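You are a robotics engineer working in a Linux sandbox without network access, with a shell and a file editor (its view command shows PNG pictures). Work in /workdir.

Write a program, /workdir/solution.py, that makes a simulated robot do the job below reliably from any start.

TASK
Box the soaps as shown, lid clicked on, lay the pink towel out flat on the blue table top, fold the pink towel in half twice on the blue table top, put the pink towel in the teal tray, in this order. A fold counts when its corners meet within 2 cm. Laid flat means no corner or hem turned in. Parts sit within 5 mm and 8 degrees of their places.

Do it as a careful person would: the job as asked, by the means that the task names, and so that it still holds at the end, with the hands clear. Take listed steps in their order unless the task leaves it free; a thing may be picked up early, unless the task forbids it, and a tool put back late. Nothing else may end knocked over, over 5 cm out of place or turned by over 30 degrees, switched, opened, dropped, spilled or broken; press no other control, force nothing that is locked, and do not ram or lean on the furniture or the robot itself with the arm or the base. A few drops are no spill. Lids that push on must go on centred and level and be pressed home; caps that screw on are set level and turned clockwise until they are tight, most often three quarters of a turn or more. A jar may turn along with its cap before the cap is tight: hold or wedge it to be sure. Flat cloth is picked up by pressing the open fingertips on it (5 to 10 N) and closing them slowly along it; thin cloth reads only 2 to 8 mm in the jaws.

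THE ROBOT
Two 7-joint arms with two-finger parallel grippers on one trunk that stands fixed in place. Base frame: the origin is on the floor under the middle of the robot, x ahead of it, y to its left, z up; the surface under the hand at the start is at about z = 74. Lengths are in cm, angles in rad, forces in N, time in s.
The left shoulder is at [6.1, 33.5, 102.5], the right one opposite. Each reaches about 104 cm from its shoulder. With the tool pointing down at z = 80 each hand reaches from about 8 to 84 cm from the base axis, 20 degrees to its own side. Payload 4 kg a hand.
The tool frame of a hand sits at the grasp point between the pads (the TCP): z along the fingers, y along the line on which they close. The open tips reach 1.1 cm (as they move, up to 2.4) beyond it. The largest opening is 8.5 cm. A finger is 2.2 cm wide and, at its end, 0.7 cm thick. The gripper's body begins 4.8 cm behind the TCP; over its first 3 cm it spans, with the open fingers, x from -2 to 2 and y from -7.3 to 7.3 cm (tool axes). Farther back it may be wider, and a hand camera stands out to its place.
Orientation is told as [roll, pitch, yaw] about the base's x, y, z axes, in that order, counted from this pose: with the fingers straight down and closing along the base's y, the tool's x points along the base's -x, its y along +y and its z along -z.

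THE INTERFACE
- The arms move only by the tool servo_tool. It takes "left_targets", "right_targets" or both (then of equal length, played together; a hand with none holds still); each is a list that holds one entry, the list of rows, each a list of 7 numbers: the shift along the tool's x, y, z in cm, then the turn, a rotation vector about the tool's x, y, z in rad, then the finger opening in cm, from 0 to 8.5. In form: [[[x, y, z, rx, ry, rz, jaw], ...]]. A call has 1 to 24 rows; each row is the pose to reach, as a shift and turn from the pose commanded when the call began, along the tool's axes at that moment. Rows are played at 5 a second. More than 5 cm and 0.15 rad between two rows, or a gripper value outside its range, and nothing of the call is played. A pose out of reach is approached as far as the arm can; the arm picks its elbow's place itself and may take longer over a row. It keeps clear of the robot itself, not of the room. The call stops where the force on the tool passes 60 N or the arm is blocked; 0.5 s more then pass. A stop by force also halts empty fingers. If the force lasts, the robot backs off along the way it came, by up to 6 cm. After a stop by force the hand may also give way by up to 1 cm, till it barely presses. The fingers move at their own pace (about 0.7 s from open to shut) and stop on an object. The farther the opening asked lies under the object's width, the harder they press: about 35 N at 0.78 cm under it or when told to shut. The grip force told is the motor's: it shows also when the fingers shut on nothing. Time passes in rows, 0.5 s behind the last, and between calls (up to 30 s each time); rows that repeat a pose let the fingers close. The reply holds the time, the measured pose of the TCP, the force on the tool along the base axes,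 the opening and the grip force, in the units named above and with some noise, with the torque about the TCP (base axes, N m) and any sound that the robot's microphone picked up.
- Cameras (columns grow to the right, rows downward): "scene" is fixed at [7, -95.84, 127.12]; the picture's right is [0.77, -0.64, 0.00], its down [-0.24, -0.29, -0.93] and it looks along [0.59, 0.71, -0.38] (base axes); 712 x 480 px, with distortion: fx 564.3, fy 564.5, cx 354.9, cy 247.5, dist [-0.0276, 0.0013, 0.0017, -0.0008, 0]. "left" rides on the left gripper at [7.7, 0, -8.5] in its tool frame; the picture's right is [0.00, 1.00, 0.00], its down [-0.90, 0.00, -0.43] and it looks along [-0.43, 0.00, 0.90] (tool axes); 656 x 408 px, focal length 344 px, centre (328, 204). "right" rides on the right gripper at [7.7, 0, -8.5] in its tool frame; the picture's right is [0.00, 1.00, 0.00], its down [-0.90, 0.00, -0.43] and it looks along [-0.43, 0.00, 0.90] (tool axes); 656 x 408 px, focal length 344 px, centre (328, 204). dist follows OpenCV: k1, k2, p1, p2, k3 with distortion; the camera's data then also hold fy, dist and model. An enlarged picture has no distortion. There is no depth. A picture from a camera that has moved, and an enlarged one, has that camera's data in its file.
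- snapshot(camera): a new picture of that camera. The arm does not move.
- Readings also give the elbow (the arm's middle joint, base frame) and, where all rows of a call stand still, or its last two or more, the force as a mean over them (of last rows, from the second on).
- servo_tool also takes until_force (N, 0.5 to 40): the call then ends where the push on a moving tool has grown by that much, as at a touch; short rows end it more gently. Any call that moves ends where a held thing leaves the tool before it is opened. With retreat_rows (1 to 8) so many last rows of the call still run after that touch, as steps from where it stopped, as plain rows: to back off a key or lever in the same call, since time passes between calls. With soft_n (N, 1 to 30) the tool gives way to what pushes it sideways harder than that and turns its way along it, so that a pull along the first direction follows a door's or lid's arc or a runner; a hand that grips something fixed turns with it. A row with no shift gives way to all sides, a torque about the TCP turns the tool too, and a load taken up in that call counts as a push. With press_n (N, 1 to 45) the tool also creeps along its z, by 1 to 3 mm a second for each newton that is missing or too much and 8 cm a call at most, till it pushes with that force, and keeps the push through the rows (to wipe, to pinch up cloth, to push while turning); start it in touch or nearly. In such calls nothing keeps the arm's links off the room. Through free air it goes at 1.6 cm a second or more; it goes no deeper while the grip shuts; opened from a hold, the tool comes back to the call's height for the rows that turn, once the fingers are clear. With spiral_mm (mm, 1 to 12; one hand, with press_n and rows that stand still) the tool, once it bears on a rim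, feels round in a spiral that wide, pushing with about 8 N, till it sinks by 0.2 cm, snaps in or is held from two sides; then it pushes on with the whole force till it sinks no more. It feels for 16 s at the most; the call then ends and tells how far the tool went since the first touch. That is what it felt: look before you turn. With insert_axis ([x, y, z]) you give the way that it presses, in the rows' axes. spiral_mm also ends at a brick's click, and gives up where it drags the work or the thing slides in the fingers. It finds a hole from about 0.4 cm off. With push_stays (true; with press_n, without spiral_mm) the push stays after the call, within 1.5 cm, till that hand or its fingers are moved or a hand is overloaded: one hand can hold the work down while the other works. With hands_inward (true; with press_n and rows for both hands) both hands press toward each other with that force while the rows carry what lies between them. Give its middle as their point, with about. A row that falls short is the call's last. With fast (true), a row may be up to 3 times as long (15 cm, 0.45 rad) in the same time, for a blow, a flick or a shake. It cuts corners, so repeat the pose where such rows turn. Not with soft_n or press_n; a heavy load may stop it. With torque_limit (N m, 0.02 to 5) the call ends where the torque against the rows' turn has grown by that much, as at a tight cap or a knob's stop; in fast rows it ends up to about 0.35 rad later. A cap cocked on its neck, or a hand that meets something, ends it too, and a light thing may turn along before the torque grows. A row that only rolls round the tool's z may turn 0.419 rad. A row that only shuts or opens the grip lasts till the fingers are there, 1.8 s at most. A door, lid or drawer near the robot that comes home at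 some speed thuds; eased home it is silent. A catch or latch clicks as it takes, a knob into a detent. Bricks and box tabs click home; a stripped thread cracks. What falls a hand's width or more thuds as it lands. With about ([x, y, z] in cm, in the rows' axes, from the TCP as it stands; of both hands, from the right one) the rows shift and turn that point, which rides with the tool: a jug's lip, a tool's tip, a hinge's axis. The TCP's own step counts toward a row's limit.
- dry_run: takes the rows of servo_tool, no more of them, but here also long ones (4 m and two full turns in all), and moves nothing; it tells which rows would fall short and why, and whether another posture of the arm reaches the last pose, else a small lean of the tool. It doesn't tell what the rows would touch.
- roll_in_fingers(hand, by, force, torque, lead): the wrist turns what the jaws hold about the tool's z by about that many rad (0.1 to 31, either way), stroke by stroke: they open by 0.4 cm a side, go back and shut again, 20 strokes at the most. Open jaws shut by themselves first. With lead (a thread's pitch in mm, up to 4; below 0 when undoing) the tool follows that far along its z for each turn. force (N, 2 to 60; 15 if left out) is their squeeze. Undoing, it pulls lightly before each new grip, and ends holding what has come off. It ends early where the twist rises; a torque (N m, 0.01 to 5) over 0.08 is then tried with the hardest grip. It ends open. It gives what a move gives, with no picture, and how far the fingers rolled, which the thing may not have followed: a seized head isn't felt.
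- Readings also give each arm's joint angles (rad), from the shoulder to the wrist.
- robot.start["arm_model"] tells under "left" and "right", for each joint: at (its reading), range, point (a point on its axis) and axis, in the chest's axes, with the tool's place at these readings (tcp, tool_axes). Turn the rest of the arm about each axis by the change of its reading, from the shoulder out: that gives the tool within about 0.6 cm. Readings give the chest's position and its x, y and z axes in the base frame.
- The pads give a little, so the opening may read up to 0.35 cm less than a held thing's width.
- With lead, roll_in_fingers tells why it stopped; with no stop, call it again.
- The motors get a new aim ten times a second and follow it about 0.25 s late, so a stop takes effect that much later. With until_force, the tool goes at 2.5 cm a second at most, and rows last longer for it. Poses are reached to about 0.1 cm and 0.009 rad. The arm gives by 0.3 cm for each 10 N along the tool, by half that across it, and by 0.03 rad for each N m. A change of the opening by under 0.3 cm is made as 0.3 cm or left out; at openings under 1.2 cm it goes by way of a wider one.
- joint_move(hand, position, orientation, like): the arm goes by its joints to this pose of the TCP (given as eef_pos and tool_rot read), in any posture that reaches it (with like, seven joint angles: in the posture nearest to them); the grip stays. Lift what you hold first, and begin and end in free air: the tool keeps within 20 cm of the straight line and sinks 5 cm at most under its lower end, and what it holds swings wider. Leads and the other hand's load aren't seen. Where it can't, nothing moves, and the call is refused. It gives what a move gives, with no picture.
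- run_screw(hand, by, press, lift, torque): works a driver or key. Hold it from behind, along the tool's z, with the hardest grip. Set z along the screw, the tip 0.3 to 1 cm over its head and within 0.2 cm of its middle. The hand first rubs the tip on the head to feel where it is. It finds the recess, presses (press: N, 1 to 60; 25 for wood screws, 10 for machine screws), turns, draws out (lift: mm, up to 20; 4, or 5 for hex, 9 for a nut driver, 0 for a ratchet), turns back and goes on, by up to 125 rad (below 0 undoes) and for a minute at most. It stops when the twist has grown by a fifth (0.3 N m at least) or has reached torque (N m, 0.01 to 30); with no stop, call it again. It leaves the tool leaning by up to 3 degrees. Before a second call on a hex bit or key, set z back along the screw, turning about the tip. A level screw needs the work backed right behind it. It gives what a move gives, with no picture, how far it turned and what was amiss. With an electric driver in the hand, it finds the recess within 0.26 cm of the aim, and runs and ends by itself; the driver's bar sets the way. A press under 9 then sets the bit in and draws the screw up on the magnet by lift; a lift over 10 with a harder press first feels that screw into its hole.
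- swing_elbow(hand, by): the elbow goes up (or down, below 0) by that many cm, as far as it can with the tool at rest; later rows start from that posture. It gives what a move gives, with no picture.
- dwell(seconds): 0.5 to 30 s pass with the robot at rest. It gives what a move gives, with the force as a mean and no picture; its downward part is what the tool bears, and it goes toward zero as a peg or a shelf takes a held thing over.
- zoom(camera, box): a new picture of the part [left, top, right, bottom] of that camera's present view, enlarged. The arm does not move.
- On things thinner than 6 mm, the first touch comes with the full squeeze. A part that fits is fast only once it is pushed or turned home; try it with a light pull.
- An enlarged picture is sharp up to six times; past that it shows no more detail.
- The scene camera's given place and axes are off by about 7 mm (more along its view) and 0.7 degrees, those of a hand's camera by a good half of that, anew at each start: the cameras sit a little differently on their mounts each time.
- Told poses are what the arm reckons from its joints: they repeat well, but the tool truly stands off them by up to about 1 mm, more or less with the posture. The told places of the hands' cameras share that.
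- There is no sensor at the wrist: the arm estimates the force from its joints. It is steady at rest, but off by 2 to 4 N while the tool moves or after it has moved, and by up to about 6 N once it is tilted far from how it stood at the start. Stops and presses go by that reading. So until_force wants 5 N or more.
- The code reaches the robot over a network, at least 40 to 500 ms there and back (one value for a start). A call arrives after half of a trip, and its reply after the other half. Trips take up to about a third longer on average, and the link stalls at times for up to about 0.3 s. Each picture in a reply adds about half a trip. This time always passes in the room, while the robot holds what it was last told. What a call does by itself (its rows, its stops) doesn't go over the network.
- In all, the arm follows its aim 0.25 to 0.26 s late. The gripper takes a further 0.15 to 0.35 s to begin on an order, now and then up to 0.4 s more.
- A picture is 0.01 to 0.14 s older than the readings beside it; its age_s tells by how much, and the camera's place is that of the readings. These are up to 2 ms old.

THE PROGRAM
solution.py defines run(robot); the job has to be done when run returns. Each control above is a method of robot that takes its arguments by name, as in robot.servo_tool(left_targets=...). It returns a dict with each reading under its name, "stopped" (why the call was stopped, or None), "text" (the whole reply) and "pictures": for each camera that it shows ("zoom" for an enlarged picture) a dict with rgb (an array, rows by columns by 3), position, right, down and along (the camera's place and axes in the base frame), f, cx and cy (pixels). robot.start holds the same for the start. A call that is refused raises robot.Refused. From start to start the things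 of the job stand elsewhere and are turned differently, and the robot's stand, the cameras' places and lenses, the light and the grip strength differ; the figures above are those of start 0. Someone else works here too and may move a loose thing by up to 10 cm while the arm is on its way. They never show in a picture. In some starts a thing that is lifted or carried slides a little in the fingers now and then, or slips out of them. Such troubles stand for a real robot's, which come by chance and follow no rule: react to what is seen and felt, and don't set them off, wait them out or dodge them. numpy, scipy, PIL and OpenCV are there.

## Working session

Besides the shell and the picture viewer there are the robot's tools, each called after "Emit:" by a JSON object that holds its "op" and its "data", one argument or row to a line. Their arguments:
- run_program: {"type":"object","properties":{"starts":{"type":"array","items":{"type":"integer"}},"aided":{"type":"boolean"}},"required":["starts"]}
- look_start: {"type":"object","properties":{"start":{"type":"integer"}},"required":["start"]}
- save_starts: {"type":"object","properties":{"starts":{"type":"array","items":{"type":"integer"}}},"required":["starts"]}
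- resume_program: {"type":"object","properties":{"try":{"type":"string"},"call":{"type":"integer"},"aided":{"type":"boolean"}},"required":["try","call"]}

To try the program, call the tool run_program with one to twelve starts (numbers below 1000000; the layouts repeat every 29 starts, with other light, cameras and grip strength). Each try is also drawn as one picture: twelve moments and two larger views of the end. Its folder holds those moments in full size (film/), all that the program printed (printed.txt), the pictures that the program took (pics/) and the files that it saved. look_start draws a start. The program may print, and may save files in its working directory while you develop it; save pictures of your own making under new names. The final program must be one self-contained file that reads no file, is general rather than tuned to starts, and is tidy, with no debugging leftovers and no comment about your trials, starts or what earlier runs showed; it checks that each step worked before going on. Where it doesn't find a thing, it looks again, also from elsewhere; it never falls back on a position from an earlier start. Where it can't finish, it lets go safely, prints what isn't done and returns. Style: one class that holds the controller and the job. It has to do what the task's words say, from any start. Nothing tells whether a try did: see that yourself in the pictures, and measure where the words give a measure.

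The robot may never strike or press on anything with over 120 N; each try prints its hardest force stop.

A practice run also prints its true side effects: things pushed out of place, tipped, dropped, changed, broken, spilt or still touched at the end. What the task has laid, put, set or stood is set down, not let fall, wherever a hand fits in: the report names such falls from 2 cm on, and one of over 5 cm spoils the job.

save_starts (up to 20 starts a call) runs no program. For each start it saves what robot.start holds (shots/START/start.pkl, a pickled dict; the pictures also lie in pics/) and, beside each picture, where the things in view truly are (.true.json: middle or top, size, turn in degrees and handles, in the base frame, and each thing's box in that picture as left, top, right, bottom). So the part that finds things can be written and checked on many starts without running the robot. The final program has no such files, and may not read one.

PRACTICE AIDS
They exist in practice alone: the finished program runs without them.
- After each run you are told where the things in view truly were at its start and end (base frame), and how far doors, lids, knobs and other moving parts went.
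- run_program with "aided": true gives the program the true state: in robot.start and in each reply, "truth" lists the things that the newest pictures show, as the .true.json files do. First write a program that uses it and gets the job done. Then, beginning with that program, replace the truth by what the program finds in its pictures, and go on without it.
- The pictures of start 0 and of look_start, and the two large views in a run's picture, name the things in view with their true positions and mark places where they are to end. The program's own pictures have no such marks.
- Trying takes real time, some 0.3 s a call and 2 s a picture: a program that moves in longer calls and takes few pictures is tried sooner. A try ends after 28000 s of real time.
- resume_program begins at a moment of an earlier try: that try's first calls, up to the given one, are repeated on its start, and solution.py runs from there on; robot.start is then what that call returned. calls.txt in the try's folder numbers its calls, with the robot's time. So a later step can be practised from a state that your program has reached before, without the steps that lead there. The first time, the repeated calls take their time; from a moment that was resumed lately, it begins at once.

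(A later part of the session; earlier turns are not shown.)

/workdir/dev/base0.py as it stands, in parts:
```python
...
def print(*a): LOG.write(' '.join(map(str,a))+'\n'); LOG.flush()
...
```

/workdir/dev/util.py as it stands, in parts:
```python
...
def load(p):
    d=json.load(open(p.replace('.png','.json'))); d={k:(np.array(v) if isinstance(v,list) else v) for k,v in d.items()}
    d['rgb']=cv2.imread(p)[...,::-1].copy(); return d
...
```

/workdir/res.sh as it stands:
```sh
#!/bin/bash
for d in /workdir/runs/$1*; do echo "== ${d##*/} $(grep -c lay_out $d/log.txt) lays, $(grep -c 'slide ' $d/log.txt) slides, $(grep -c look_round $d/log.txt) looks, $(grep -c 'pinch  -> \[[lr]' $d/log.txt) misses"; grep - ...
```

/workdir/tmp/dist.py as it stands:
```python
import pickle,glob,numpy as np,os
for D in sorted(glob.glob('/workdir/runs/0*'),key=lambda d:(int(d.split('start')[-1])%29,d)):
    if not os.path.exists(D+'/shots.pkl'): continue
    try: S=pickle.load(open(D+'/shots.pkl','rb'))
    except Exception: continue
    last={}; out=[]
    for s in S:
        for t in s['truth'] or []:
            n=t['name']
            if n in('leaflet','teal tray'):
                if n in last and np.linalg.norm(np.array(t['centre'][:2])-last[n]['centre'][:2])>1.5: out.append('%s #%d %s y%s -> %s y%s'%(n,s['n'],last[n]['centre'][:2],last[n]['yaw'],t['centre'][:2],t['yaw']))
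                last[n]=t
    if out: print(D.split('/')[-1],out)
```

Emit:
{"op": "run_program", "data": {
  "starts": [30,13,15,58,60,61,67,68,70,63,65,66],
  "aided": true
}}

```text
start 30: the program ran to its end; ended at 735 s after 319 calls; force stops 0; side effects: none; picture: runs/055_start30/film.png
truly, at the start (base frame, cm): soap dish middle [56.1, 25.8, 75.1], turned -96.0 degrees; drain grid middle [42.2, 26.0, 75.4], turned -92.0 degrees; green soap middle [53.3, 43.9, 75.2], turned 16.0 degrees; green soap middle [38.7, 14.7, 75.2], turned -88.0 degrees; soap dish lid middle [82.7, 34.6, 75.4], turned -15.0 degrees; pink towel middle [54.7, -5.5, 76.1], its own corners [[64.4, -7.6, 74.3], [53.4, -15.1, 74.3], [51.0, -19.2, 76.3], [58.3, 4.1, 75.9]], 31% lying open; blue table top top [69.2, -3.0, 74.0], turned -90.0 degrees; towel tray top [56.4, -33.2, 74.4], turned -73.0 degrees; teal tray middle [56.4, -33.2, 75.7], turned -73.0 degrees; leaflet middle [80.6, 6.1, 87.3], turned -96.0 degrees
truly, at the end (base frame, cm): soap dish middle [51.5, 35.7, 75.1], turned -1.0 degrees; soap dish lid middle [51.5, 35.7, 76.6], turned -1.0 degrees; pink towel middle [54.3, -33.1, 75.8], its own corners [[45.1, -28.1, 75.8], [44.7, -28.3, 75.3], [44.1, -28.5, 74.7], [45.7, -28.0, 76.4]], 25% lying open; blue table top top [69.2, -3.0, 74.0], turned -90.0 degrees; towel tray top [56.1, -33.3, 74.4], turned -73.0 degrees; teal tray middle [56.1, -33.3, 75.7], turned -73.0 degrees

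start 13: the program ran to its end; ended at 1033 s after 450 calls; force stops 0; side effects: none; picture: runs/055_start13/film.png
truly, at the start (base frame, cm): soap dish middle [62.5, 23.9, 75.1], turned -101.0 degrees; drain grid middle [48.4, 24.2, 75.4], turned 166.0 degrees; green soap middle [59.7, 48.0, 75.2], turned 130.0 degrees; green soap middle [51.1, 11.3, 75.2], turned -124.0 degrees; soap dish lid middle [78.3, 20.3, 75.4], turned 176.0 degrees; pink towel middle [64.1, -8.7, 76.0], its own corners [[73.6, -7.5, 74.3], [65.8, -18.4, 74.3], [63.7, -23.9, 75.8], [63.4, 3.9, 74.9]], 31% lying open; blue table top top [74.2, -3.0, 74.0], turned -90.0 degrees; towel tray top [63.3, -38.4, 74.4], turned -83.0 degrees
truly, at the end (base frame, cm): soap dish middle [56.2, 35.8, 75.1], turned -180.0 degrees; soap dish lid middle [56.2, 35.8, 76.6], turned -180.0 degrees; pink towel middle [62.3, -37.7, 76.0], its own corners [[53.2, -31.8, 76.2], [53.1, -32.0, 75.7], [53.1, -31.5, 74.9], [54.0, -31.6, 76.7]], 23% lying open; towel tray top [63.2, -38.4, 74.4], turned -83.0 degrees; teal tray middle [63.2, -38.4, 75.7], turned -83.0 degrees

start 15: the program ran to its end; ended at 1829 s after 811 calls; force stops 0; side effects: none; picture: runs/055_start15/film.png
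truly, at the start (base frame, cm): soap dish middle [57.9, 23.0, 75.1], turned 24.0 degrees; drain grid middle [51.9, 37.1, 75.4], turned 162.0 degrees; green soap middle [43.8, 51.2, 75.2], turned -14.0 degrees; green soap middle [44.0, 18.6, 75.2], turned -168.0 degrees; soap dish lid middle [77.2, 27.8, 75.4], turned 21.0 degrees; pink towel middle [50.8, -2.3, 76.1], its own corners [[60.6, -3.9, 74.3], [50.2, -12.1, 74.3], [48.0, -16.4, 75.5], [53.6, 7.9, 75.7]], 30% lying open; blue table top top [64.2, 2.0, 74.0], turned -90.0 degrees; towel tray top [47.6, -31.7, 74.4], turned -102.0 degrees; leaflet middle [76.7, -6.0, 87.3], turned -87.0 degrees; teal tray middle [47.6, -31.7, 75.7], turned -102.0 degrees
truly, at the end (base frame, cm): soap dish middle [46.2, 36.5, 75.1], turned 0.0 degrees; soap dish lid middle [46.2, 36.5, 76.6], turned 0.0 degrees; pink towel middle [49.0, -32.2, 75.6], its own corners [[42.4, -23.7, 74.7], [42.9, -23.7, 77.5], [42.6, -22.7, 75.7], [42.2, -23.3, 75.3]], 26% lying open; blue table top top [64.2, 2.0, 74.0], turned -90.0 degrees; towel tray top [49.2, -32.4, 74.4], turned -102.0 degrees; teal tray middle [49.2, -32.4, 75.7], turned -102.0 degrees

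start 58: the program ran to its end; ended at 1267 s after 563 calls; force stops 0; side effects: none; picture: runs/055_start58/film.png
truly, at the start (base frame, cm): soap dish middle [67.8, 25.9, 75.1], turned -103.0 degrees; drain grid middle [50.3, 19.4, 75.4], turned -13.0 degrees; green soap middle [47.5, 38.4, 75.2], turned 36.0 degrees; green soap middle [67.4, 51.5, 75.2], turned 69.0 degrees; soap dish lid middle [88.0, 28.2, 75.4], turned -82.0 degrees; pink towel middle [65.4, 0.3, 76.0], its own corners [[75.4, 0.8, 74.3], [66.3, -9.4, 74.3], [63.8, -14.6, 76.1], [66.5, 12.7, 75.1]], 32% lying open; blue table top top [74.2, 2.0, 74.0], turned -90.0 degrees; towel tray top [58.8, -32.3, 74.4], turned -78.0 degrees; teal tray middle [58.8, -32.3, 75.7], turned -78.0 degrees
truly, at the end (base frame, cm): soap dish middle [56.3, 36.0, 75.1], turned -180.0 degrees; soap dish lid middle [56.3, 36.0, 76.6], turned -180.0 degrees; pink towel middle [58.1, -31.7, 75.8], its own corners [[49.1, -26.0, 77.7], [48.7, -26.6, 74.7], [48.8, -26.3, 75.2], [47.6, -27.5, 75.7]], 25% lying open; towel tray top [58.6, -32.3, 74.4], turned -78.0 degrees; teal tray middle [58.6, -32.3, 75.7], turned -78.0 degrees
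Stopped: the towel does not lie flat
Not done: lay the towel out flat; fold the towel in half twice; put the towel in the tray

start 60: the program ran to its end; ended at 469 s after 246 calls; force stops 0; side effects: none; picture: runs/055_start60/film.png
truly, at the start (base frame, cm): soap dish middle [45.6, 23.1, 75.1], turned 164.0 degrees; drain grid middle [48.5, 53.4, 75.4], turned 160.0 degrees; green soap middle [42.5, 37.0, 75.2], turned 148.0 degrees; green soap middle [72.8, 21.1, 75.2], turned -159.0 degrees; soap dish lid middle [64.9, 33.4, 75.4], turned 123.0 degrees; pink towel middle [56.8, 1.5, 76.0], its own corners [[64.8, 7.8, 75.7], [63.7, -6.0, 74.3], [64.3, -11.9, 74.3], [49.7, 12.5, 75.6]], 33% lying open; blue table top top [64.2, 2.0, 74.0], turned -90.0 degrees; towel tray top [51.9, -36.7, 74.4], turned -105.0 degrees
truly, at the end (base frame, cm): soap dish middle [46.3, 35.7, 75.1], turned 180.0 degrees; soap dish lid middle [46.3, 35.7, 76.6], turned 180.0 degrees; pink towel middle [51.3, -36.6, 75.6], its own corners [[47.3, -26.8, 76.5], [45.8, -27.2, 74.8], [45.7, -26.9, 75.4], [45.9, -26.4, 75.9]], 27% lying open; towel tray top [51.9, -36.7, 74.4], turned -105.0 degrees; teal tray middle [51.9, -36.7, 75.7], turned -105.0 degrees

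start 61: the program ran to its end; ended at 802 s after 360 calls; force stops 0; side effects: none; picture: runs/055_start61/film.png
truly, at the start (base frame, cm): soap dish middle [58.4, 34.1, 75.1], turned -172.0 degrees; drain grid middle [43.0, 15.1, 75.4], turned -10.0 degrees; green soap middle [39.2, 32.8, 75.2], turned 73.0 degrees; green soap middle [57.3, 7.3, 75.2], turned 68.0 degrees; soap dish lid middle [62.9, 20.8, 75.4], turned -5.0 degrees; pink towel middle [50.4, -8.6, 76.0], its own corners [[60.0, -7.3, 74.4], [51.8, -18.3, 74.3], [49.4, -22.9, 76.1], [50.3, 3.7, 74.5]], 29% lying open; blue table top top [69.2, -8.0, 74.0], turned -90.0 degrees; towel tray top [58.1, -39.5, 74.4], turned -99.0 degrees; teal tray middle [58.1, -39.5, 75.7], turned -99.0 degrees
truly, at the end (base frame, cm): soap dish middle [58.4, 34.0, 75.1], turned -172.0 degrees; soap dish lid middle [58.4, 34.0, 76.6], turned 8.0 degrees; pink towel middle [57.7, -38.9, 75.6], its own corners [[51.5, -30.2, 76.9], [50.9, -30.5, 74.7], [50.9, -30.4, 75.3], [49.9, -30.4, 75.8]], 26% lying open; blue table top top [69.2, -8.0, 74.0], turned -90.0 degrees; towel tray top [58.1, -39.5, 74.4], turned -99.0 degrees; teal tray middle [58.1, -39.5, 75.7], turned -99.0 degrees

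start 67: the program ran to its end; ended at 1582 s after 748 calls; force stops 0; side effects: none; picture: runs/055_start67/film.png
truly, at the start (base frame, cm): soap dish middle [39.7, 35.8, 75.1], turned 21.0 degrees; drain grid middle [44.3, 48.7, 75.4], turned 164.0 degrees; green soap middle [52.1, 15.9, 75.2], turned -117.0 degrees; green soap middle [37.4, 24.8, 75.2], turned -71.0 degrees; soap dish lid middle [58.7, 29.7, 75.4], turned 82.0 degrees; pink towel middle [44.4, -2.0, 76.0], its own corners [[54.1, -3.6, 74.3], [43.9, -11.8, 74.3], [41.9, -16.2, 74.5], [46.7, 8.7, 75.7]], 30% lying open; blue table top top [64.2, 2.0, 74.0], turned -90.0 degrees; towel tray top [53.7, -32.5, 74.4], turned -73.0 degrees; leaflet middle [81.4, -6.3, 87.3], turned -88.0 degrees; teal tray middle [53.7, -32.5, 75.7], turned -73.0 degrees
truly, at the end (base frame, cm): soap dish middle [46.5, 37.0, 75.1], turned 0.0 degrees; soap dish lid middle [46.5, 37.0, 76.6], turned 0.0 degrees; pink towel middle [48.4, 7.4, 74.4], its own corners [[51.7, 26.4, 74.9], [54.2, -10.4, 75.3], [36.5, -12.2, 74.3], [34.1, 25.4, 74.3]], 82% lying open; blue table top top [64.2, 2.0, 74.0], turned -90.0 degrees; towel tray top [53.7, -32.5, 74.4], turned -73.0 degrees; teal tray middle [53.7, -32.5, 75.7], turned -73.0 degrees
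Stopped: the towel's corners do not stay together
Not done: fold the towel in half twice; put the towel in the tray

start 68: the program ran to its end; ended at 475 s after 240 calls; force stops 0; side effects: none; picture: runs/055_start68/film.png
truly, at the start (base frame, cm): soap dish middle [49.9, 9.6, 75.1], turned 175.0 degrees; drain grid middle [43.2, 29.6, 75.4], turned 52.0 degrees; green soap middle [38.1, 41.1, 75.2], turned -5.0 degrees; green soap middle [34.0, 12.2, 75.2], turned -77.0 degrees; soap dish lid middle [68.5, 29.1, 75.4], turned -77.0 degrees; pink towel middle [54.6, -10.9, 76.0], its own corners [[64.3, -8.4, 74.3], [58.9, -20.2, 74.3], [60.9, -23.4, 75.3], [47.5, 0.6, 75.6]], 31% lying open; blue table top top [64.2, -8.0, 74.0], turned -90.0 degrees; towel tray top [50.7, -44.8, 74.4], turned -93.0 degrees; teal tray middle [50.7, -44.8, 75.7], turned -93.0 degrees; leaflet middle [80.3, -9.8, 87.3], turned -90.0 degrees
truly, at the end (base frame, cm): soap dish middle [46.3, 35.8, 75.1], turned 180.0 degrees; soap dish lid middle [46.3, 35.8, 76.6], turned 0.0 degrees; pink towel middle [49.8, -45.1, 75.7], its own corners [[44.4, -36.5, 76.6], [42.7, -36.7, 74.8], [42.8, -36.5, 75.4], [42.7, -36.1, 76.1]], 26% lying open; blue table top top [64.2, -8.0, 74.0], turned -90.0 degrees; towel tray top [50.6, -44.8, 74.4], turned -93.0 degrees; teal tray middle [50.6, -44.8, 75.7], turned -93.0 degrees

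start 70: the program ran to its end; ended at 975 s after 452 calls; force stops 0; side effects: none; picture: runs/055_start70/film.png
truly, at the start (base frame, cm): soap dish middle [65.6, 40.0, 75.1], turned -88.0 degrees; drain grid middle [49.5, 37.3, 75.4], turned -93.0 degrees; green soap middle [52.3, 54.3, 75.2], turned 109.0 degrees; green soap middle [46.6, 25.6, 75.2], turned 38.0 degrees; soap dish lid middle [76.7, 45.8, 75.4], turned 78.0 degrees; pink towel middle [58.8, 10.5, 76.1], its own corners [[67.1, 15.7, 74.3], [63.0, 2.2, 74.3], [64.7, -2.4, 76.2], [53.7, 20.8, 75.6]], 29% lying open; blue table top top [74.2, 7.0, 74.0], turned -90.0 degrees; towel tray top [59.9, -27.6, 74.4], turned -116.0 degrees; teal tray middle [59.9, -27.6, 75.7], turned -116.0 degrees
truly, at the end (base frame, cm): soap dish middle [56.4, 42.5, 75.1], turned 180.0 degrees; soap dish lid middle [56.4, 42.5, 76.6], turned 0.0 degrees; pink towel middle [59.5, -27.0, 75.6], its own corners [[54.8, -17.3, 76.1], [55.1, -16.9, 75.5], [55.3, -16.9, 74.7], [55.3, -17.3, 76.7]], 26% lying open; blue table top top [74.2, 7.0, 74.0], turned -90.0 degrees; towel tray top [59.4, -27.8, 74.4], turned -114.0 degrees; teal tray middle [59.4, -27.8, 75.7], turned -114.0 degrees; orange tub middle [51.2, -75.5, 76.0], turned -90.0 degrees

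start 63: the program ran to its end; ended at 995 s after 454 calls; force stops 1, the hardest at 75 N; side effects: none; picture: runs/055_start63/film.png
truly, at the start (base frame, cm): soap dish middle [69.3, 38.5, 75.1], turned -84.0 degrees; drain grid middle [53.7, 24.1, 75.4], turned -86.0 degrees; green soap middle [45.1, 32.1, 75.2], turned -138.0 degrees; green soap middle [63.8, 22.3, 75.2], turned -166.0 degrees; soap dish lid middle [81.0, 22.6, 75.4], turned 102.0 degrees; pink towel middle [58.2, -5.1, 76.1], its own corners [[67.8, -2.4, 74.3], [62.2, -14.2, 74.3], [61.4, -19.4, 74.5], [54.4, 6.9, 75.8]], 31% lying open; blue table top top [74.2, -3.0, 74.0], turned -90.0 degrees; towel tray top [67.6, -31.6, 74.4], turned -93.0 degrees
truly, at the end (base frame, cm): soap dish middle [69.4, 38.6, 75.1], turned -84.0 degrees; soap dish lid middle [69.4, 38.6, 76.6], turned 96.0 degrees; pink towel middle [77.3, -31.5, 75.6], its own corners [[70.4, -23.7, 76.5], [69.2, -24.0, 74.7], [69.3, -23.8, 75.2], [68.4, -24.4, 75.3]], 26% lying open; blue table top top [74.2, -3.0, 74.0], turned -90.0 degrees; towel tray top [77.4, -31.8, 74.4], turned -89.0 degrees; teal tray middle [77.4, -31.8, 75.7], turned -89.0 degrees
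Stopped: the leaflet is not to be seen
Not done: lay the towel out flat; fold the towel in half twice; put the towel in the tray

start 65: the program ran to its end; ended at 581 s after 283 calls; force stops 0; side effects: none; picture: runs/055_start65/film.png
truly, at the start (base frame, cm): soap dish middle [58.5, 30.8, 75.1], turned -96.0 degrees; drain grid middle [48.9, 22.8, 75.4], turned -98.0 degrees; green soap middle [40.9, 37.2, 75.2], turned 11.0 degrees; green soap middle [39.8, 9.8, 75.2], turned -95.0 degrees; soap dish lid middle [81.4, 30.8, 75.4], turned -63.0 degrees; pink towel middle [53.1, -2.7, 76.0], its own corners [[62.4, -0.2, 74.4], [57.2, -12.0, 74.3], [58.2, -15.5, 75.3], [49.7, 8.7, 75.0]], 28% lying open; blue table top top [69.2, 2.0, 74.0], turned -90.0 degrees; towel tray top [50.3, -30.6, 74.4], turned -83.0 degrees; teal tray middle [50.3, -30.6, 75.7], turned -83.0 degrees
truly, at the end (base frame, cm): soap dish middle [51.2, 36.5, 75.1], turned 180.0 degrees; soap dish lid middle [51.2, 36.5, 76.6], turned 0.0 degrees; pink towel middle [49.9, -30.5, 75.6], its own corners [[42.0, -23.8, 77.0], [40.5, -24.5, 74.7], [40.4, -23.9, 75.3], [40.2, -24.0, 75.9]], 26% lying open; towel tray top [50.3, -30.6, 74.4], turned -83.0 degrees; teal tray middle [50.3, -30.6, 75.7], turned -83.0 degrees

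start 66: the program ran to its end; ended at 963 s after 424 calls; force stops 0; side effects: none; picture: runs/055_start66/film.png
truly, at the start (base frame, cm): soap dish middle [64.7, 16.7, 75.1], turned -110.0 degrees; drain grid middle [47.4, 12.8, 75.4], turned -106.0 degrees; green soap middle [48.8, 39.4, 75.2], turned 11.0 degrees; green soap middle [45.4, 25.0, 75.2], turned 14.0 degrees; soap dish lid middle [79.1, 26.0, 75.4], turned 171.0 degrees; pink towel middle [65.5, -3.2, 76.0], its own corners [[74.9, -1.0, 74.3], [68.0, -12.8, 74.3], [67.7, -17.7, 74.7], [63.3, 8.5, 74.9]], 30% lying open; blue table top top [74.2, -8.0, 74.0], turned -90.0 degrees; towel tray top [58.3, -42.7, 74.4], turned -115.0 degrees; teal tray middle [58.3, -42.7, 75.7], turned -115.0 degrees; leaflet middle [88.7, -9.8, 87.3], turned -97.0 degrees
truly, at the end (base frame, cm): soap dish middle [56.3, 35.8, 75.1], turned 180.0 degrees; soap dish lid middle [56.3, 35.8, 76.6], turned 180.0 degrees; pink towel middle [57.7, -42.1, 75.7], its own corners [[53.6, -31.7, 75.8], [53.9, -31.6, 75.3], [54.6, -31.9, 74.7], [53.7, -31.8, 76.4]], 26% lying open; towel tray top [57.9, -42.5, 74.4], turned -114.0 degrees; teal tray middle [57.9, -42.5, 75.7], turned -114.0 degrees
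```

```bash
cd /workdir; W=130 ./res.sh 055 '^EDGE' | sed 's/ crept.*//'; python3 tmp/dist.py | grep ^055
```

```text
== 055_start13 3 lays, 1 slides, 1 looks, 0 misses
FLAT open 1.00 top 74.80 t 404
HALF True gaps [1.0,0.4] est [1.3,0.7] L,R [[-0.0,-1.0],[-0.2,-0.4]]
QUARTER False gap 2.08 est [2.2] o/u/l [[0.2,-1.4],[1.8,-1.1],[0.3,0.1]] z [3.3,0.8,0.9,0.3]
FLAT open 1.00 top 75.10 t 788
HALF True gaps [1.2,0.7] est [1.2,0.9] L,R [[0.2,-1.2],[0.7,-0.1]]
QUARTER True gap 1.17 est [1.1] o/u/l [[-0.4,-1.1],[0.3,-0.8],[0.2,-0.7]] z [2.2,1.6,1.0,0.5]
EDGE  gap 0.90 est [] o/u/l [[-0.6,-0.6],[0.3,-0.6],[0.2,-0.7]] z [1.7,1.0,0.4,-0.1]
FINAL True gap 0.98 est [0.9] o/u/l [[-0.9,-0.2],[-0.1,-0.3],[0.1,-0.5]] z [2.7,2.2,1.7,0.9]
  area 0.85 lean 0.60 rim [-3.4,-3.5,-3.0,-3.3]
END 06:18:25 1033.00 1324 steps 4
== 055_start15 8 lays, 1 slides, 0 looks, 0 misses
FLAT open 1.00 top 74.90 t 369
HALF True gaps [1.1,1.5] est [1.1,1.2] L,R [[-0.0,-1.1],[-1.5,-0.2]]
QUARTER False gap 1.98 est [2.0] o/u/l [[-0.3,0.4],[1.3,0.2],[-0.0,1.7]] z [2.2,1.3,0.5,0.3]
FLAT open 1.00 top 74.80 t 1140
HALF True gaps [1.3,0.3] est [1.4,0.5] L,R [[-0.6,-1.2],[-0.3,-0.0]]
QUARTER False gap 1.58 est [1.7] o/u/l [[-1.1,-0.2],[0.4,0.3],[0.1,0.4]] z [3.3,1.6,1.0,0.3]
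FLAT open 1.00 top 75.10 t 1601
HALF True gaps [1.3,0.4] est [1.4,0.5] L,R [[-1.0,-0.9],[-0.4,0.0]]
QUARTER True gap 1.30 est [1.7] o/u/l [[-1.1,-0.3],[-0.0,0.4],[-0.0,0.2]] z [3.0,1.5,0.9,0.3]
EDGE  gap 1.25 est [] o/u/l [[-1.1,-0.0],[-0.0,0.6],[-0.0,0.2]] z [2.7,1.1,0.4,-0.2]
FINAL True gap 1.04 est [1.2] o/u/l [[-0.5,0.1],[0.0,1.0],[0.3,0.3]] z [3.5,1.7,1.3,0.7]
  area 0.95 lean 0.38 rim [-3.9,-3.8,-2.9,-3.6]
END 06:32:32 1828.50 2170 steps 4
== 055_start30 2 lays, 1 slides, 0 looks, 0 misses
FLAT open 1.00 top 74.80 t 509
HALF True gaps [1.1,0.4] est [1.2,0.5] L,R [[-0.4,-1.0],[0.3,-0.2]]
QUARTER True gap 1.00 est [1.1] o/u/l [[-0.8,-0.6],[0.0,-0.3],[0.1,-0.3]] z [2.1,1.5,0.9,0.3]
EDGE  gap 1.10 est [] o/u/l [[-0.8,-0.4],[0.1,-0.3],[0.3,-0.4]] z [1.9,1.1,0.5,-0.3]
FINAL True gap 1.68 est [1.7] o/u/l [[-1.7,0.0],[-1.1,0.1],[-0.6,0.0]] z [2.4,1.8,1.3,0.7]
  area 0.93 lean 0.60 rim [-2.9,-3.0,-2.9,-3.0]
END 06:12:03 735.00 936 steps 4
== 055_start58 3 lays, 1 slides, 0 looks, 1 misses
FLAT open 1.00 top 74.80 t 372
HALF True gaps [1.1,1.2] est [1.6,1.7] L,R [[-0.3,-1.1],[-1.2,-0.1]]
QUARTER False gap 3.93 est [4.6] o/u/l [[-3.1,-0.7],[0.7,0.1],[-0.0,1.3]] z [4.1,1.0,0.5,0.3]
FLAT open 1.00 top 74.70 t 815
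HALF True gaps [1.4,0.3] est [1.5,0.7] L,R [[-0.2,-1.4],[-0.2,0.2]]
QUARTER True gap 1.52 est [1.7] o/u/l [[-0.5,-0.1],[0.9,-0.7],[-0.3,0.2]] z [3.0,1.3,0.8,0.3]
EDGE  gap 1.53 est [] o/u/l [[-0.4,0.2],[0.9,-0.6],[-0.2,0.3]] z [2.8,0.6,0.5,-0.1]
FINAL False gap 2.12 est [1.9] o/u/l [[-0.5,0.5],[1.3,-0.6],[-0.2,0.3]] z [3.7,1.7,1.2,0.7]
  area 0.92 lean 0.60 rim [-2.9,-3.4,-3.1,-3.3]
END 06:19:32 1266.70 1386 steps 1
== 055_start60 1 lays, 0 slides, 0 looks, 0 misses
FLAT open 1.00 top 74.90 t 275
HALF True gaps [1.1,0.4] est [1.5,0.8] L,R [[-0.3,-1.1],[-0.3,-0.3]]
QUARTER True gap 1.24 est [1.3] o/u/l [[-0.7,0.1],[0.5,0.4],[0.3,0.3]] z [2.2,1.5,0.9,0.3]
EDGE  gap 1.32 est [] o/u/l [[-0.9,0.7],[0.4,0.8],[0.4,0.5]] z [2.1,1.2,0.6,-0.3]
FINAL True gap 1.60 est [1.4] o/u/l [[-1.3,0.8],[0.1,0.8],[0.2,0.3]] z [2.5,1.9,1.4,0.8]
  area 0.96 lean 0.46 rim [-2.6,-3.3,-3.1,-2.5]
END 06:07:29 468.60 632 steps 4
== 055_start61 3 lays, 0 slides, 0 looks, 0 misses
FLAT open 1.00 top 74.80 t 249
HALF True gaps [1.2,0.3] est [1.4,0.5] L,R [[0.5,-1.1],[-0.3,0.0]]
QUARTER False gap 1.79 est [1.9] o/u/l [[-0.7,0.3],[0.9,-0.5],[-0.2,0.2]] z [2.5,1.4,1.1,0.4]
FLAT open 1.00 top 74.90 t 592
HALF True gaps [1.0,0.1] est [1.4,0.3] L,R [[-0.3,-1.0],[0.1,0.1]]
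QUARTER True gap 1.22 est [1.2] o/u/l [[-0.5,-0.0],[0.7,-0.2],[-0.2,-0.0]] z [2.4,1.4,0.9,0.3]
EDGE  gap 1.24 est [] o/u/l [[-0.6,0.3],[0.6,0.0],[-0.1,0.1]] z [2.3,0.9,0.5,-0.2]
FINAL True gap 1.61 est [1.6] o/u/l [[-0.5,0.4],[1.0,-0.0],[0.0,0.1]] z [2.9,1.8,1.3,0.7]
  area 0.96 lean 0.60 rim [-2.8,-3.2,-3.1,-3.3]
END 06:14:08 801.60 1035 steps 4
== 055_start63 4 lays, 1 slides, 0 looks, 1 misses
FLAT open 1.00 top 75.00 t 304
HALF True gaps [1.0,1.3] est [1.3,1.4] L,R [[-0.6,-0.8],[-1.3,-0.3]]
QUARTER False gap 1.88 est [1.9] o/u/l [[-0.7,-0.2],[1.0,0.4],[0.1,1.5]] z [2.1,1.6,0.8,0.3]
FLAT open 1.00 top 74.90 t 784
HALF True gaps [1.1,0.2] est [1.5,0.5] L,R [[-0.1,-1.1],[-0.1,-0.2]]
QUARTER True gap 1.33 est [1.4] o/u/l [[-0.2,-0.4],[1.1,-0.7],[0.2,0.1]] z [2.1,0.9,0.9,0.3]
EDGE  gap 1.26 est [] o/u/l [[-0.2,-0.1],[1.0,-0.5],[0.3,0.1]] z [1.9,0.1,0.1,-0.8]
FINAL False gap 2.12 est [2.0] o/u/l [[-1.2,0.3],[0.8,-0.4],[-0.1,0.2]] z [2.5,1.3,1.2,0.7]
  area 0.97 lean 0.60 rim [-2.7,-3.0,-2.8,-3.4]
END 06:18:28 994.80 1289 steps 1
== 055_start65 1 lays, 1 slides, 0 looks, 0 misses
FLAT open 1.00 top 74.80 t 368
HALF True gaps [1.2,0.4] est [1.4,0.5] L,R [[-0.6,-1.0],[-0.3,-0.3]]
QUARTER True gap 1.43 est [1.3] o/u/l [[-0.4,-0.3],[0.9,0.3],[0.2,0.3]] z [2.2,1.5,0.9,0.3]
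EDGE  gap 1.43 est [] o/u/l [[-0.6,0.1],[0.8,0.4],[0.2,0.4]] z [2.0,1.3,0.4,-0.1]
FINAL True gap 1.81 est [1.7] o/u/l [[-1.6,0.5],[0.2,0.5],[0.0,0.6]] z [3.0,1.9,1.3,0.7]
  area 0.96 lean 0.41 rim [-3.2,-3.7,-3.1,-3.2]
END 06:09:04 580.50 714 steps 4
== 055_start66 5 lays, 1 slides, 0 looks, 0 misses
FLAT open 0.99 top 74.90 t 469
HALF False gaps [1.5,1.1] est [2.8] L,R [[-0.1,-1.5],[0.9,-0.6]]
FLAT open 0.99 top 75.30 t 739
HALF True gaps [1.3,0.4] est [1.5,0.7] L,R [[-0.7,-1.1],[0.2,-0.4]]
QUARTER True gap 1.12 est [1.0] o/u/l [[0.4,-0.8],[1.0,-0.5],[0.5,-0.1]] z [2.0,1.3,0.9,0.3]
EDGE  gap 1.04 est [] o/u/l [[0.2,-0.4],[1.0,-0.3],[0.6,-0.1]] z [1.6,0.8,0.4,-0.5]
FINAL True gap 1.02 est [1.0] o/u/l [[0.9,-0.3],[1.0,-0.2],[0.8,-0.0]] z [2.4,1.8,1.3,0.7]
  area 0.95 lean 0.60 rim [-3.1,-2.9,-2.9,-3.2]
END 06:16:17 962.90 1155 steps 4
== 055_start67 7 lays, 0 slides, 2 looks, 4 misses
FLAT open 1.00 top 74.80 t 325
HALF True gaps [1.1,1.3] est [1.1,1.4] L,R [[-0.0,-1.1],[-1.2,-0.6]]
QUARTER False gap 1.75 est [1.7] o/u/l [[0.1,0.1],[1.1,-0.3],[0.4,1.3]] z [2.4,1.3,0.9,0.3]
FLAT open 1.00 top 75.00 t 1024
HALF True gaps [1.2,0.6] est [1.4,0.8] L,R [[-0.3,-1.2],[0.6,-0.1]]
QUARTER False gap 19.56 est [1.9] o/u/l [[-17.9,6.4],[-0.2,-1.9],[0.1,-0.7]] z [0.0,2.0,1.2,0.3]
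FLAT open 1.00 top 74.70 t 1367
HALF True gaps [1.0,0.4] est [0.9,0.5] L,R [[0.6,-0.8],[0.3,-0.2]]
QUARTER False gap 3.09 est [3.1] o/u/l [[-2.8,1.1],[-0.3,-0.5],[-0.0,-0.3]] z [1.9,1.6,1.0,0.3]
END 06:28:07 1582.40 1904 steps 2
== 055_start68 1 lays, 0 slides, 0 looks, 0 misses
FLAT open 1.00 top 75.20 t 283
HALF True gaps [0.9,0.4] est [1.3,0.5] L,R [[-0.7,-0.5],[-0.2,-0.3]]
QUARTER True gap 1.71 est [1.6] o/u/l [[-0.9,-0.2],[0.7,0.4],[0.3,0.2]] z [2.2,1.7,1.0,0.4]
EDGE  gap 1.84 est [] o/u/l [[-1.3,0.3],[0.5,0.7],[0.3,0.4]] z [2.3,1.5,0.8,-0.3]
FINAL True gap 1.75 est [1.6] o/u/l [[-1.7,0.3],[0.0,0.6],[-0.1,0.2]] z [2.6,2.1,1.4,0.8]
  area 0.96 lean 0.42 rim [-3.1,-3.4,-3.2,-2.8]
END 06:07:03 475.30 637 steps 4
== 055_start70 4 lays, 1 slides, 0 looks, 1 misses
FLAT open 1.00 top 74.70 t 390
HALF True gaps [1.7,0.2] est [1.7,0.5] L,R [[-1.5,-0.7],[0.1,-0.2]]
QUARTER False gap 2.64 est [2.8] o/u/l [[-1.6,-0.6],[-0.2,1.6],[0.3,-0.0]] z [2.3,1.0,0.9,0.3]
FLAT open 1.00 top 74.90 t 767
HALF True gaps [1.5,0.3] est [1.7,0.7] L,R [[-0.3,-1.5],[0.1,0.3]]
QUARTER True gap 1.61 est [1.5] o/u/l [[-1.0,-0.8],[0.6,-0.6],[-0.3,0.0]] z [2.1,1.7,1.1,0.3]
EDGE  gap 1.53 est [] o/u/l [[-1.0,-0.2],[0.5,-0.4],[-0.1,-0.2]] z [2.0,1.0,0.5,-0.2]
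FINAL True gap 0.64 est [0.7] o/u/l [[-0.2,-0.4],[0.3,-0.6],[0.2,-0.1]] z [2.7,2.1,1.5,0.7]
  area 0.94 lean 0.60 rim [-3.3,-2.8,-2.7,-3.1]
END 06:17:58 974.90 1258 steps 4
055_start63 ['teal tray #291 [67.6, -31.6] y-93.0 -> [77.7, -31.9] y-89.0', 'leaflet #438 [94.2, -10.7] y-90.0 -> [100.4, -8.9] y-90.0']
055_start15 ['teal tray #415 [47.6, -32.0] y-101.0 -> [49.2, -32.4] y-102.0']
```

```bash
cd /workdir && sed -n '/^FINAL/,$p' runs/055_start58/log.txt | cut -c1-230 | head -30; echo; echo; sed -n '/^FINAL/,$p' runs/055_start63/log.txt | cut -c1-230 | head -30; grep -n "!" runs/055_start63/log.txt | head -20; grep -n "#2[789][0-9] " runs/055_start63/log.txt | cut -c1-200
```

```text
FINAL False gap 2.12 est [1.9] o/u/l [[-0.5,0.5],[1.3,-0.6],[-0.2,0.3]] z [3.7,1.7,1.2,0.7]
DUMP tray2 call 433
  area 0.92 lean 0.60 rim [-2.9,-3.4,-3.1,-3.3]
#438 1042s see_towel  -> towel 
      TRUE [[49.1,-26.0,77.7],[48.7,-26.6,74.7],[48.8,-26.3,75.2],[47.6,-27.5,75.7]] top 78.4 open 0.25
#438 1042s quadrangle towel -> {corners=[[47.1, -27.1], [51.8, -41.2], [68.7, -38.3], [66.6, -23.0]] gaps=[1.1, 0.3, 0.6, 0.4] stray=1.26 bends=[0.9, 1.3, 1.0, 1.3] sides=[14.9, 17.1, 15.5, 19.9]} 
 #440 1047s park_box  -> None 
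#440 1047s make_room towel -> False lane 4.2 near 39.2 far 71.1 
#446 1056s see_towel  -> towel 
      TRUE [[49.1,-26.0,77.7],[48.7,-26.6,74.7],[48.8,-26.3,75.2],[47.6,-27.5,75.7]] top 78.4 open 0.25
#446 1056s quadrangle towel -> {corners=[[47.2, -27.5], [51.9, -41.1], [68.4, -38.3], [66.5, -23.0]] gaps=[0.7, 0.4, 0.4, 0.4] stray=1.32 bends=[1.0, 1.3, 1.1, 1.3] sides=[14.4, 16.7, 15.4, 19.9]} 
 #448 1062s park_box  -> None 
#448 1062s make_room towel -> False lane 4.2 near 39.2 far 71.1 
#454 1071s see_towel  -> towel 
      TRUE [[49.1,-26.0,77.7],[48.7,-26.6,74.7],[48.8,-26.3,75.2],[47.6,-27.5,75.7]] top 78.4 open 0.25
#454 1071s quadrangle towel -> {corners=[[47.1, -27.4], [52.1, -41.2], [68.4, -38.3], [66.5, -22.9]] gaps=[0.8, 0.6, 0.4, 0.4] stray=1.18 bends=[1.0, 1.3, 1.1, 1.3] sides=[14.7, 16.6, 15.6, 19.9]} 
 #456 1075s park_box  -> None 
#456 1075s make_room towel -> False lane 4.2 near 39.2 far 71.1 
#462 1084s see_towel  -> towel 
      TRUE [[49.1,-26.0,77.7],[48.7,-26.6,74.7],[48.8,-26.3,75.2],[47.6,-27.5,75.7]] top 78.4 open 0.25
#462 1084s quadrangle towel -> {corners=[[47.2, -27.5], [51.9, -41.1], [68.4, -38.4], [66.6, -22.9]] gaps=[0.8, 0.3, 0.5, 0.5] stray=1.28 bends=[1.0, 1.3, 1.1, 1.3] sides=[14.4, 16.7, 15.6, 19.9]} 
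 #464 1089s park_box  -> None 
#464 1089s make_room towel -> False lane 4.2 near 39.2 far 71.1 
#470 1099s see_towel  -> towel 
      TRUE [[49.1,-26.0,77.7],[48.7,-26.6,74.7],[48.8,-26.3,75.2],[47.6,-27.5,75.7]] top 78.4 open 0.25
#470 1099s quadrangle towel -> {corners=[[47.1, -27.2], [51.8, -41.1], [68.4, -38.2], [66.5, -22.9]] gaps=[1.0, 0.3, 0.4, 0.6] stray=1.21 bends=[0.9, 1.4, 1.1, 1.3] sides=[14.7, 16.8, 15.4, 19.9]} 
 #472 1104s park_box  -> None 
#472 1104s make_room towel -> False lane 4.2 near 39.2 far 71.1 
#478 1115s see_towel  -> towel 
      TRUE [[49.1,-26.0,77.7],[48.7,-26.6,74.7],[48.8,-26.3,75.2],[47.6,-27.5,75.7]] top 78.4 open 0.25


FINAL False gap 2.12 est [2.0] o/u/l [[-1.2,0.3],[0.8,-0.4],[-0.1,0.2]] z [2.5,1.3,1.2,0.7]
DUMP tray2 call 449
  area 0.97 lean 0.60 rim [-2.7,-3.0,-2.8,-3.4]
DUMP end call 454
END 06:18:28 994.80 1289 steps 1
7:   ! #90 {'heard': 'snap'}
59:   ! #280 row 1 (right hand): the force on the tool passed its limit 
59:   ! #280 row 1 (right hand): the force on the tool passed its limit 
60: #288 623s trail left -> None l [65.4,18.2,87.6,4.7] w4.05 r [46.0,-37.9,99.1,3.1] w8.47
61:#288 623s lay_out  -> None l [65.4,18.2,87.6,4.7] w4.05 r [46.0,-37.9,99.1,3.1] w8.47
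62:#293 629s see_towel  -> towel 
64:#293 629s quadrangle towel -> {corners=[[68.2, 20.2], [42.5, -4.4], [61.0, -10.6], [68.5, 20.6]] gaps=[1.0, 1.2, 0.8, 0.8] stray=3.93 bends=[2.1, 0.9, 1.7, 2.2] sides=[35.6, 19.5, 32.1, 0.5]} 
65:#293 629s make_room towel -> True lane 4.0 near 39.2 far 71.1 
```

View /workdir/runs/055_start63/film.png

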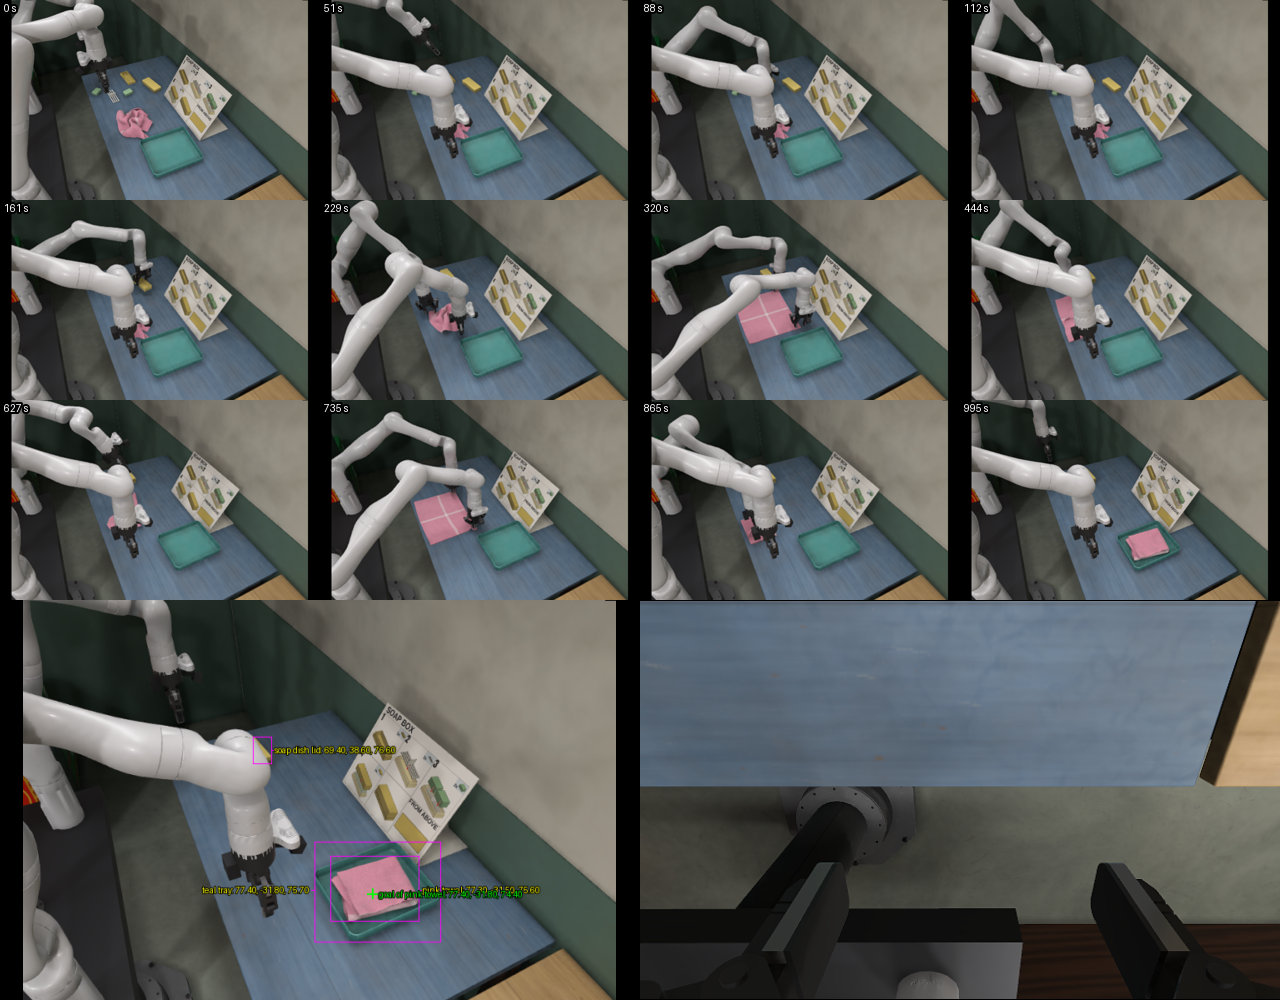

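```bash
cd /workdir && sed -n '28,64p' runs/055_start63/log.txt | cut -c1-250; sed -n 265,290p runs/055_start63/calls.txt | tr '\n' ';'; python3 - <<'E'
import pickle,numpy as np
S=pickle.load(open('/workdir/runs/055_start63/shots.pkl','rb'))
for s in S:
    if 225<s['n']<300: print(s['n'],s['cams'],s['reading']['right_eef_pos'],s['reading']['right_joint angles'],[t['centre'] for t in s['truth'] or [] if t['name']=='teal tray'])
E
```

```text
#155 304s quadrangle towel -> {corners=[[41.5, 24.2], [41.0, -13.8], [70.6, -14.8], [71.4, 23.0]] gaps=[0.3, 0.1, 0.3, 0.3] stray=1.02 bends=[1.5, 1.4, 1.5, 1.5] sides=[38.0, 29.6, 37.8, 29.9]} 
FLAT open 1.00 top 75.00 t 304
DUMP flat1 call 155
#163 328s pinch  -> [] l [69.5,21.4,77.6,4.7] w0.27 r [68.7,-13.1,77.6,1.5] w0.27
HALF True gaps [1.0,1.3] est [1.3,1.4] L,R [[-0.6,-0.8],[-1.3,-0.3]] crept [[0.1,-0.4],[0.9,0.1]]
#180 355s see_towel 75.10 -> towel 
      TRUE [[41.8,23.5,74.3],[41.8,-13.5,74.3],[40.5,-13.8,74.9],[41.2,22.7,75.1]] top 76.1 open 0.51
#180 355s quadrangle towel -> {corners=[[40.8, 23.4], [40.5, -14.2], [54.6, -14.3], [56.2, 23.4]] gaps=[0.8, 0.3, 0.0, 0.3] stray=1.44 bends=[1.2, 1.4, 1.3, 1.4] sides=[37.6, 14.1, 37.7, 15.3]} 
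#187 373s pinch  -> [] l [47.1,19.4,78.2,3.1] w1.12 r [46.1,-38.0,99.0,3.1] w8.53
QUARTER False gap 1.88 est [1.9] o/u/l [[-0.7,-0.2],[1.0,0.4],[0.1,1.5]] z [2.1,1.6,0.8,0.3]
 #203 412s see_towel 75.20 -> towel 
      TRUE [[41.5,-12.4,76.1],[41.3,-13.1,74.3],[39.8,-13.2,74.8],[40.9,-14.1,75.6]] top 78.2 open 0.26
 #203 412s quadrangle towel -> {corners=[[41.0, 5.5], [39.6, -14.1], [56.3, -14.6], [56.3, 4.4]] gaps=[0.3, 0.9, 0.6, 0.4] stray=1.23 bends=[1.4, 0.9, 1.4, 1.3] sides=[19.6, 16.8, 19.0, 15.3]} 
  #210 432s pinch  -> [] l [51.3,-10.9,79.3,3.1] w0.44 r [45.9,-38.0,98.9,3.1] w8.53
 #215 446s turn_back {left:[[51.3, -14.4],[0.0, 1.0]]} 37.50 76.40 -> None 
 #217 449s see_towel 75.20 -> towel 
      TRUE [[42.2,24.9,74.3],[42.6,-12.2,74.3],[41.1,-12.4,74.8],[50.2,7.0,75.9]] top 77.2 open 0.51
 #217 449s quadrangle towel -> {corners=[[41.6, 24.6], [40.8, -12.7], [54.0, -12.2], [53.7, 25.1]] gaps=[0.5, 0.6, 0.1, 0.5] stray=3.32 bends=[1.3, 1.3, 1.3, 0.8] sides=[37.3, 13.3, 37.3, 12.1]} 
  #225 477s pinch  -> [] l [45.0,21.6,78.4,1.5] w0.51 r [44.2,-9.8,78.5,4.7] w0.92
 #230 493s turn_back {left:[[41.6, 21.6],[1.0, -0.0]] right:[[40.8, -9.7],[1.0, -0.0]]} 29.20 75.20 -> None 
#230 493s unfold  -> None 
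#237 502s see_towel  -> towel 
      TRUE [[66.6,24.0,76.1],[73.4,-11.8,77.1],[78.1,-11.4,74.3],[65.9,6.6,74.3]] top 77.5 open 0.44
#237 502s quadrangle towel -> {corners=[[59.7, 22.7], [61.6, -14.3], [78.4, -11.2], [69.3, 25.8]] gaps=[0.5, 0.4, 0.4, 1.3] stray=3.37 bends=[0.8, 1.4, 1.3, 1.3] sides=[37.1, 17.1, 38.1, 10.0]} 
#237 502s make_room towel -> True lane 4.0 near 39.2 far 71.1 
#248 532s pinch  -> [right] l [66.8,22.7,86.9,4.9] w4.05 r [75.8,-9.8,86.7,1.7] w4.01
#253 542s see_towel  -> towel 
      TRUE [[65.7,24.0,75.8],[73.9,-11.6,77.0],[78.3,-11.2,74.3],[66.0,6.6,74.3]] top 77.5 open 0.44
#253 542s quadrangle towel -> {corners=[[59.3, 22.6], [62.0, -14.3], [78.7, -11.3], [68.1, 25.8]] gaps=[0.7, 0.5, 0.5, 1.2] stray=2.89 bends=[0.7, 1.3, 1.3, 1.3] sides=[37.0, 16.9, 38.6, 9.4]} 
#253 542s make_room towel -> True lane 4.0 near 39.2 far 71.1 
#262 565s pinch  -> [] l [66.0,22.6,77.8,4.9] w0.48 r [76.5,-10.4,78.0,2.5] w0.44
   ! #280 row 1 (right hand): the force on the tool passed its limit 
 #288 623s trail left -> None l [65.4,18.2,87.6,4.7] w4.05 r [46.0,-37.9,99.1,3.1] w8.47
#288 623s lay_out  -> None l [65.4,18.2,87.6,4.7] w4.05 r [46.0,-37.9,99.1,3.1] w8.47
#293 629s see_towel  -> towel 
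      TRUE [[67.1,20.4,75.6],[47.0,2.4,74.3],[61.2,-9.7,75.4],[54.3,5.4,74.3]] top 79.7 open 0.33
#293 629s quadrangle towel -> {corners=[[68.2, 20.2], [42.5, -4.4], [61.0, -10.6], [68.5, 20.6]] gaps=[1.0, 1.2, 0.8, 0.8] stray=3.93 bends=[2.1, 0.9, 1.7, 2.2] sides=[35.6, 19.5, 32.1, 0.5]} 
265 570.6 s servo_tool;266 571.8 s servo_tool;267 573.1 s servo_tool;268 574.3 s servo_tool;269 575.5 s servo_tool;270 576.7 s servo_tool;271 578.0 s servo_tool;272 579.2 s servo_tool;273 580.4 s servo_tool;274 581.6 s servo_tool;275 582.8 s servo_tool;276 584.0 s servo_tool;277 585.3 s servo_tool;278 587.7 s servo_tool;279 593.1 s servo_tool;280 594.1 s servo_tool;281 596.4 s servo_tool;282 603.6 s servo_tool;283 604.7 s servo_tool;284 607.7 s servo_tool;285 613.2 s servo_tool;286 618.1 s servo_tool;287 620.8 s servo_tool;288 622.6 s servo_tool;289 623.4 s servo_tool;290 627.5 s servo_tool;233 ['left'] [46.04, -37.99, 98.93] [0.014, 0.283, 0.187, 1.716, -0.061, 1.152, 0.187] [[67.6, -31.6, 75.7]]
235 ['left'] [46.03, -37.99, 98.92] [0.014, 0.283, 0.187, 1.716, -0.061, 1.152, 0.187] [[67.6, -31.6, 75.7]]
237 ['left'] [46.04, -37.99, 98.94] [0.014, 0.283, 0.187, 1.717, -0.061, 1.152, 0.187] [[67.6, -31.6, 75.7]]
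251 ['left'] [46.03, -37.96, 99.03] [-0.012, 0.278, 0.147, 1.719, -0.042, 1.147, 0.168] [[67.6, -31.6, 75.7]]
253 ['left'] [46.01, -37.96, 99.04] [-0.012, 0.278, 0.147, 1.719, -0.042, 1.145, 0.168] [[67.6, -31.6, 75.7]]
291 ['left'] [45.96, -37.93, 98.96] [-0.11, 0.279, 0.026, 1.719, -0.012, 1.143, 0.136] [[77.7, -31.9, 75.7]]
293 ['left'] [45.95, -37.93, 98.95] [-0.11, 0.279, 0.026, 1.719, -0.012, 1.143, 0.136] [[77.7, -31.9, 75.7]]
```

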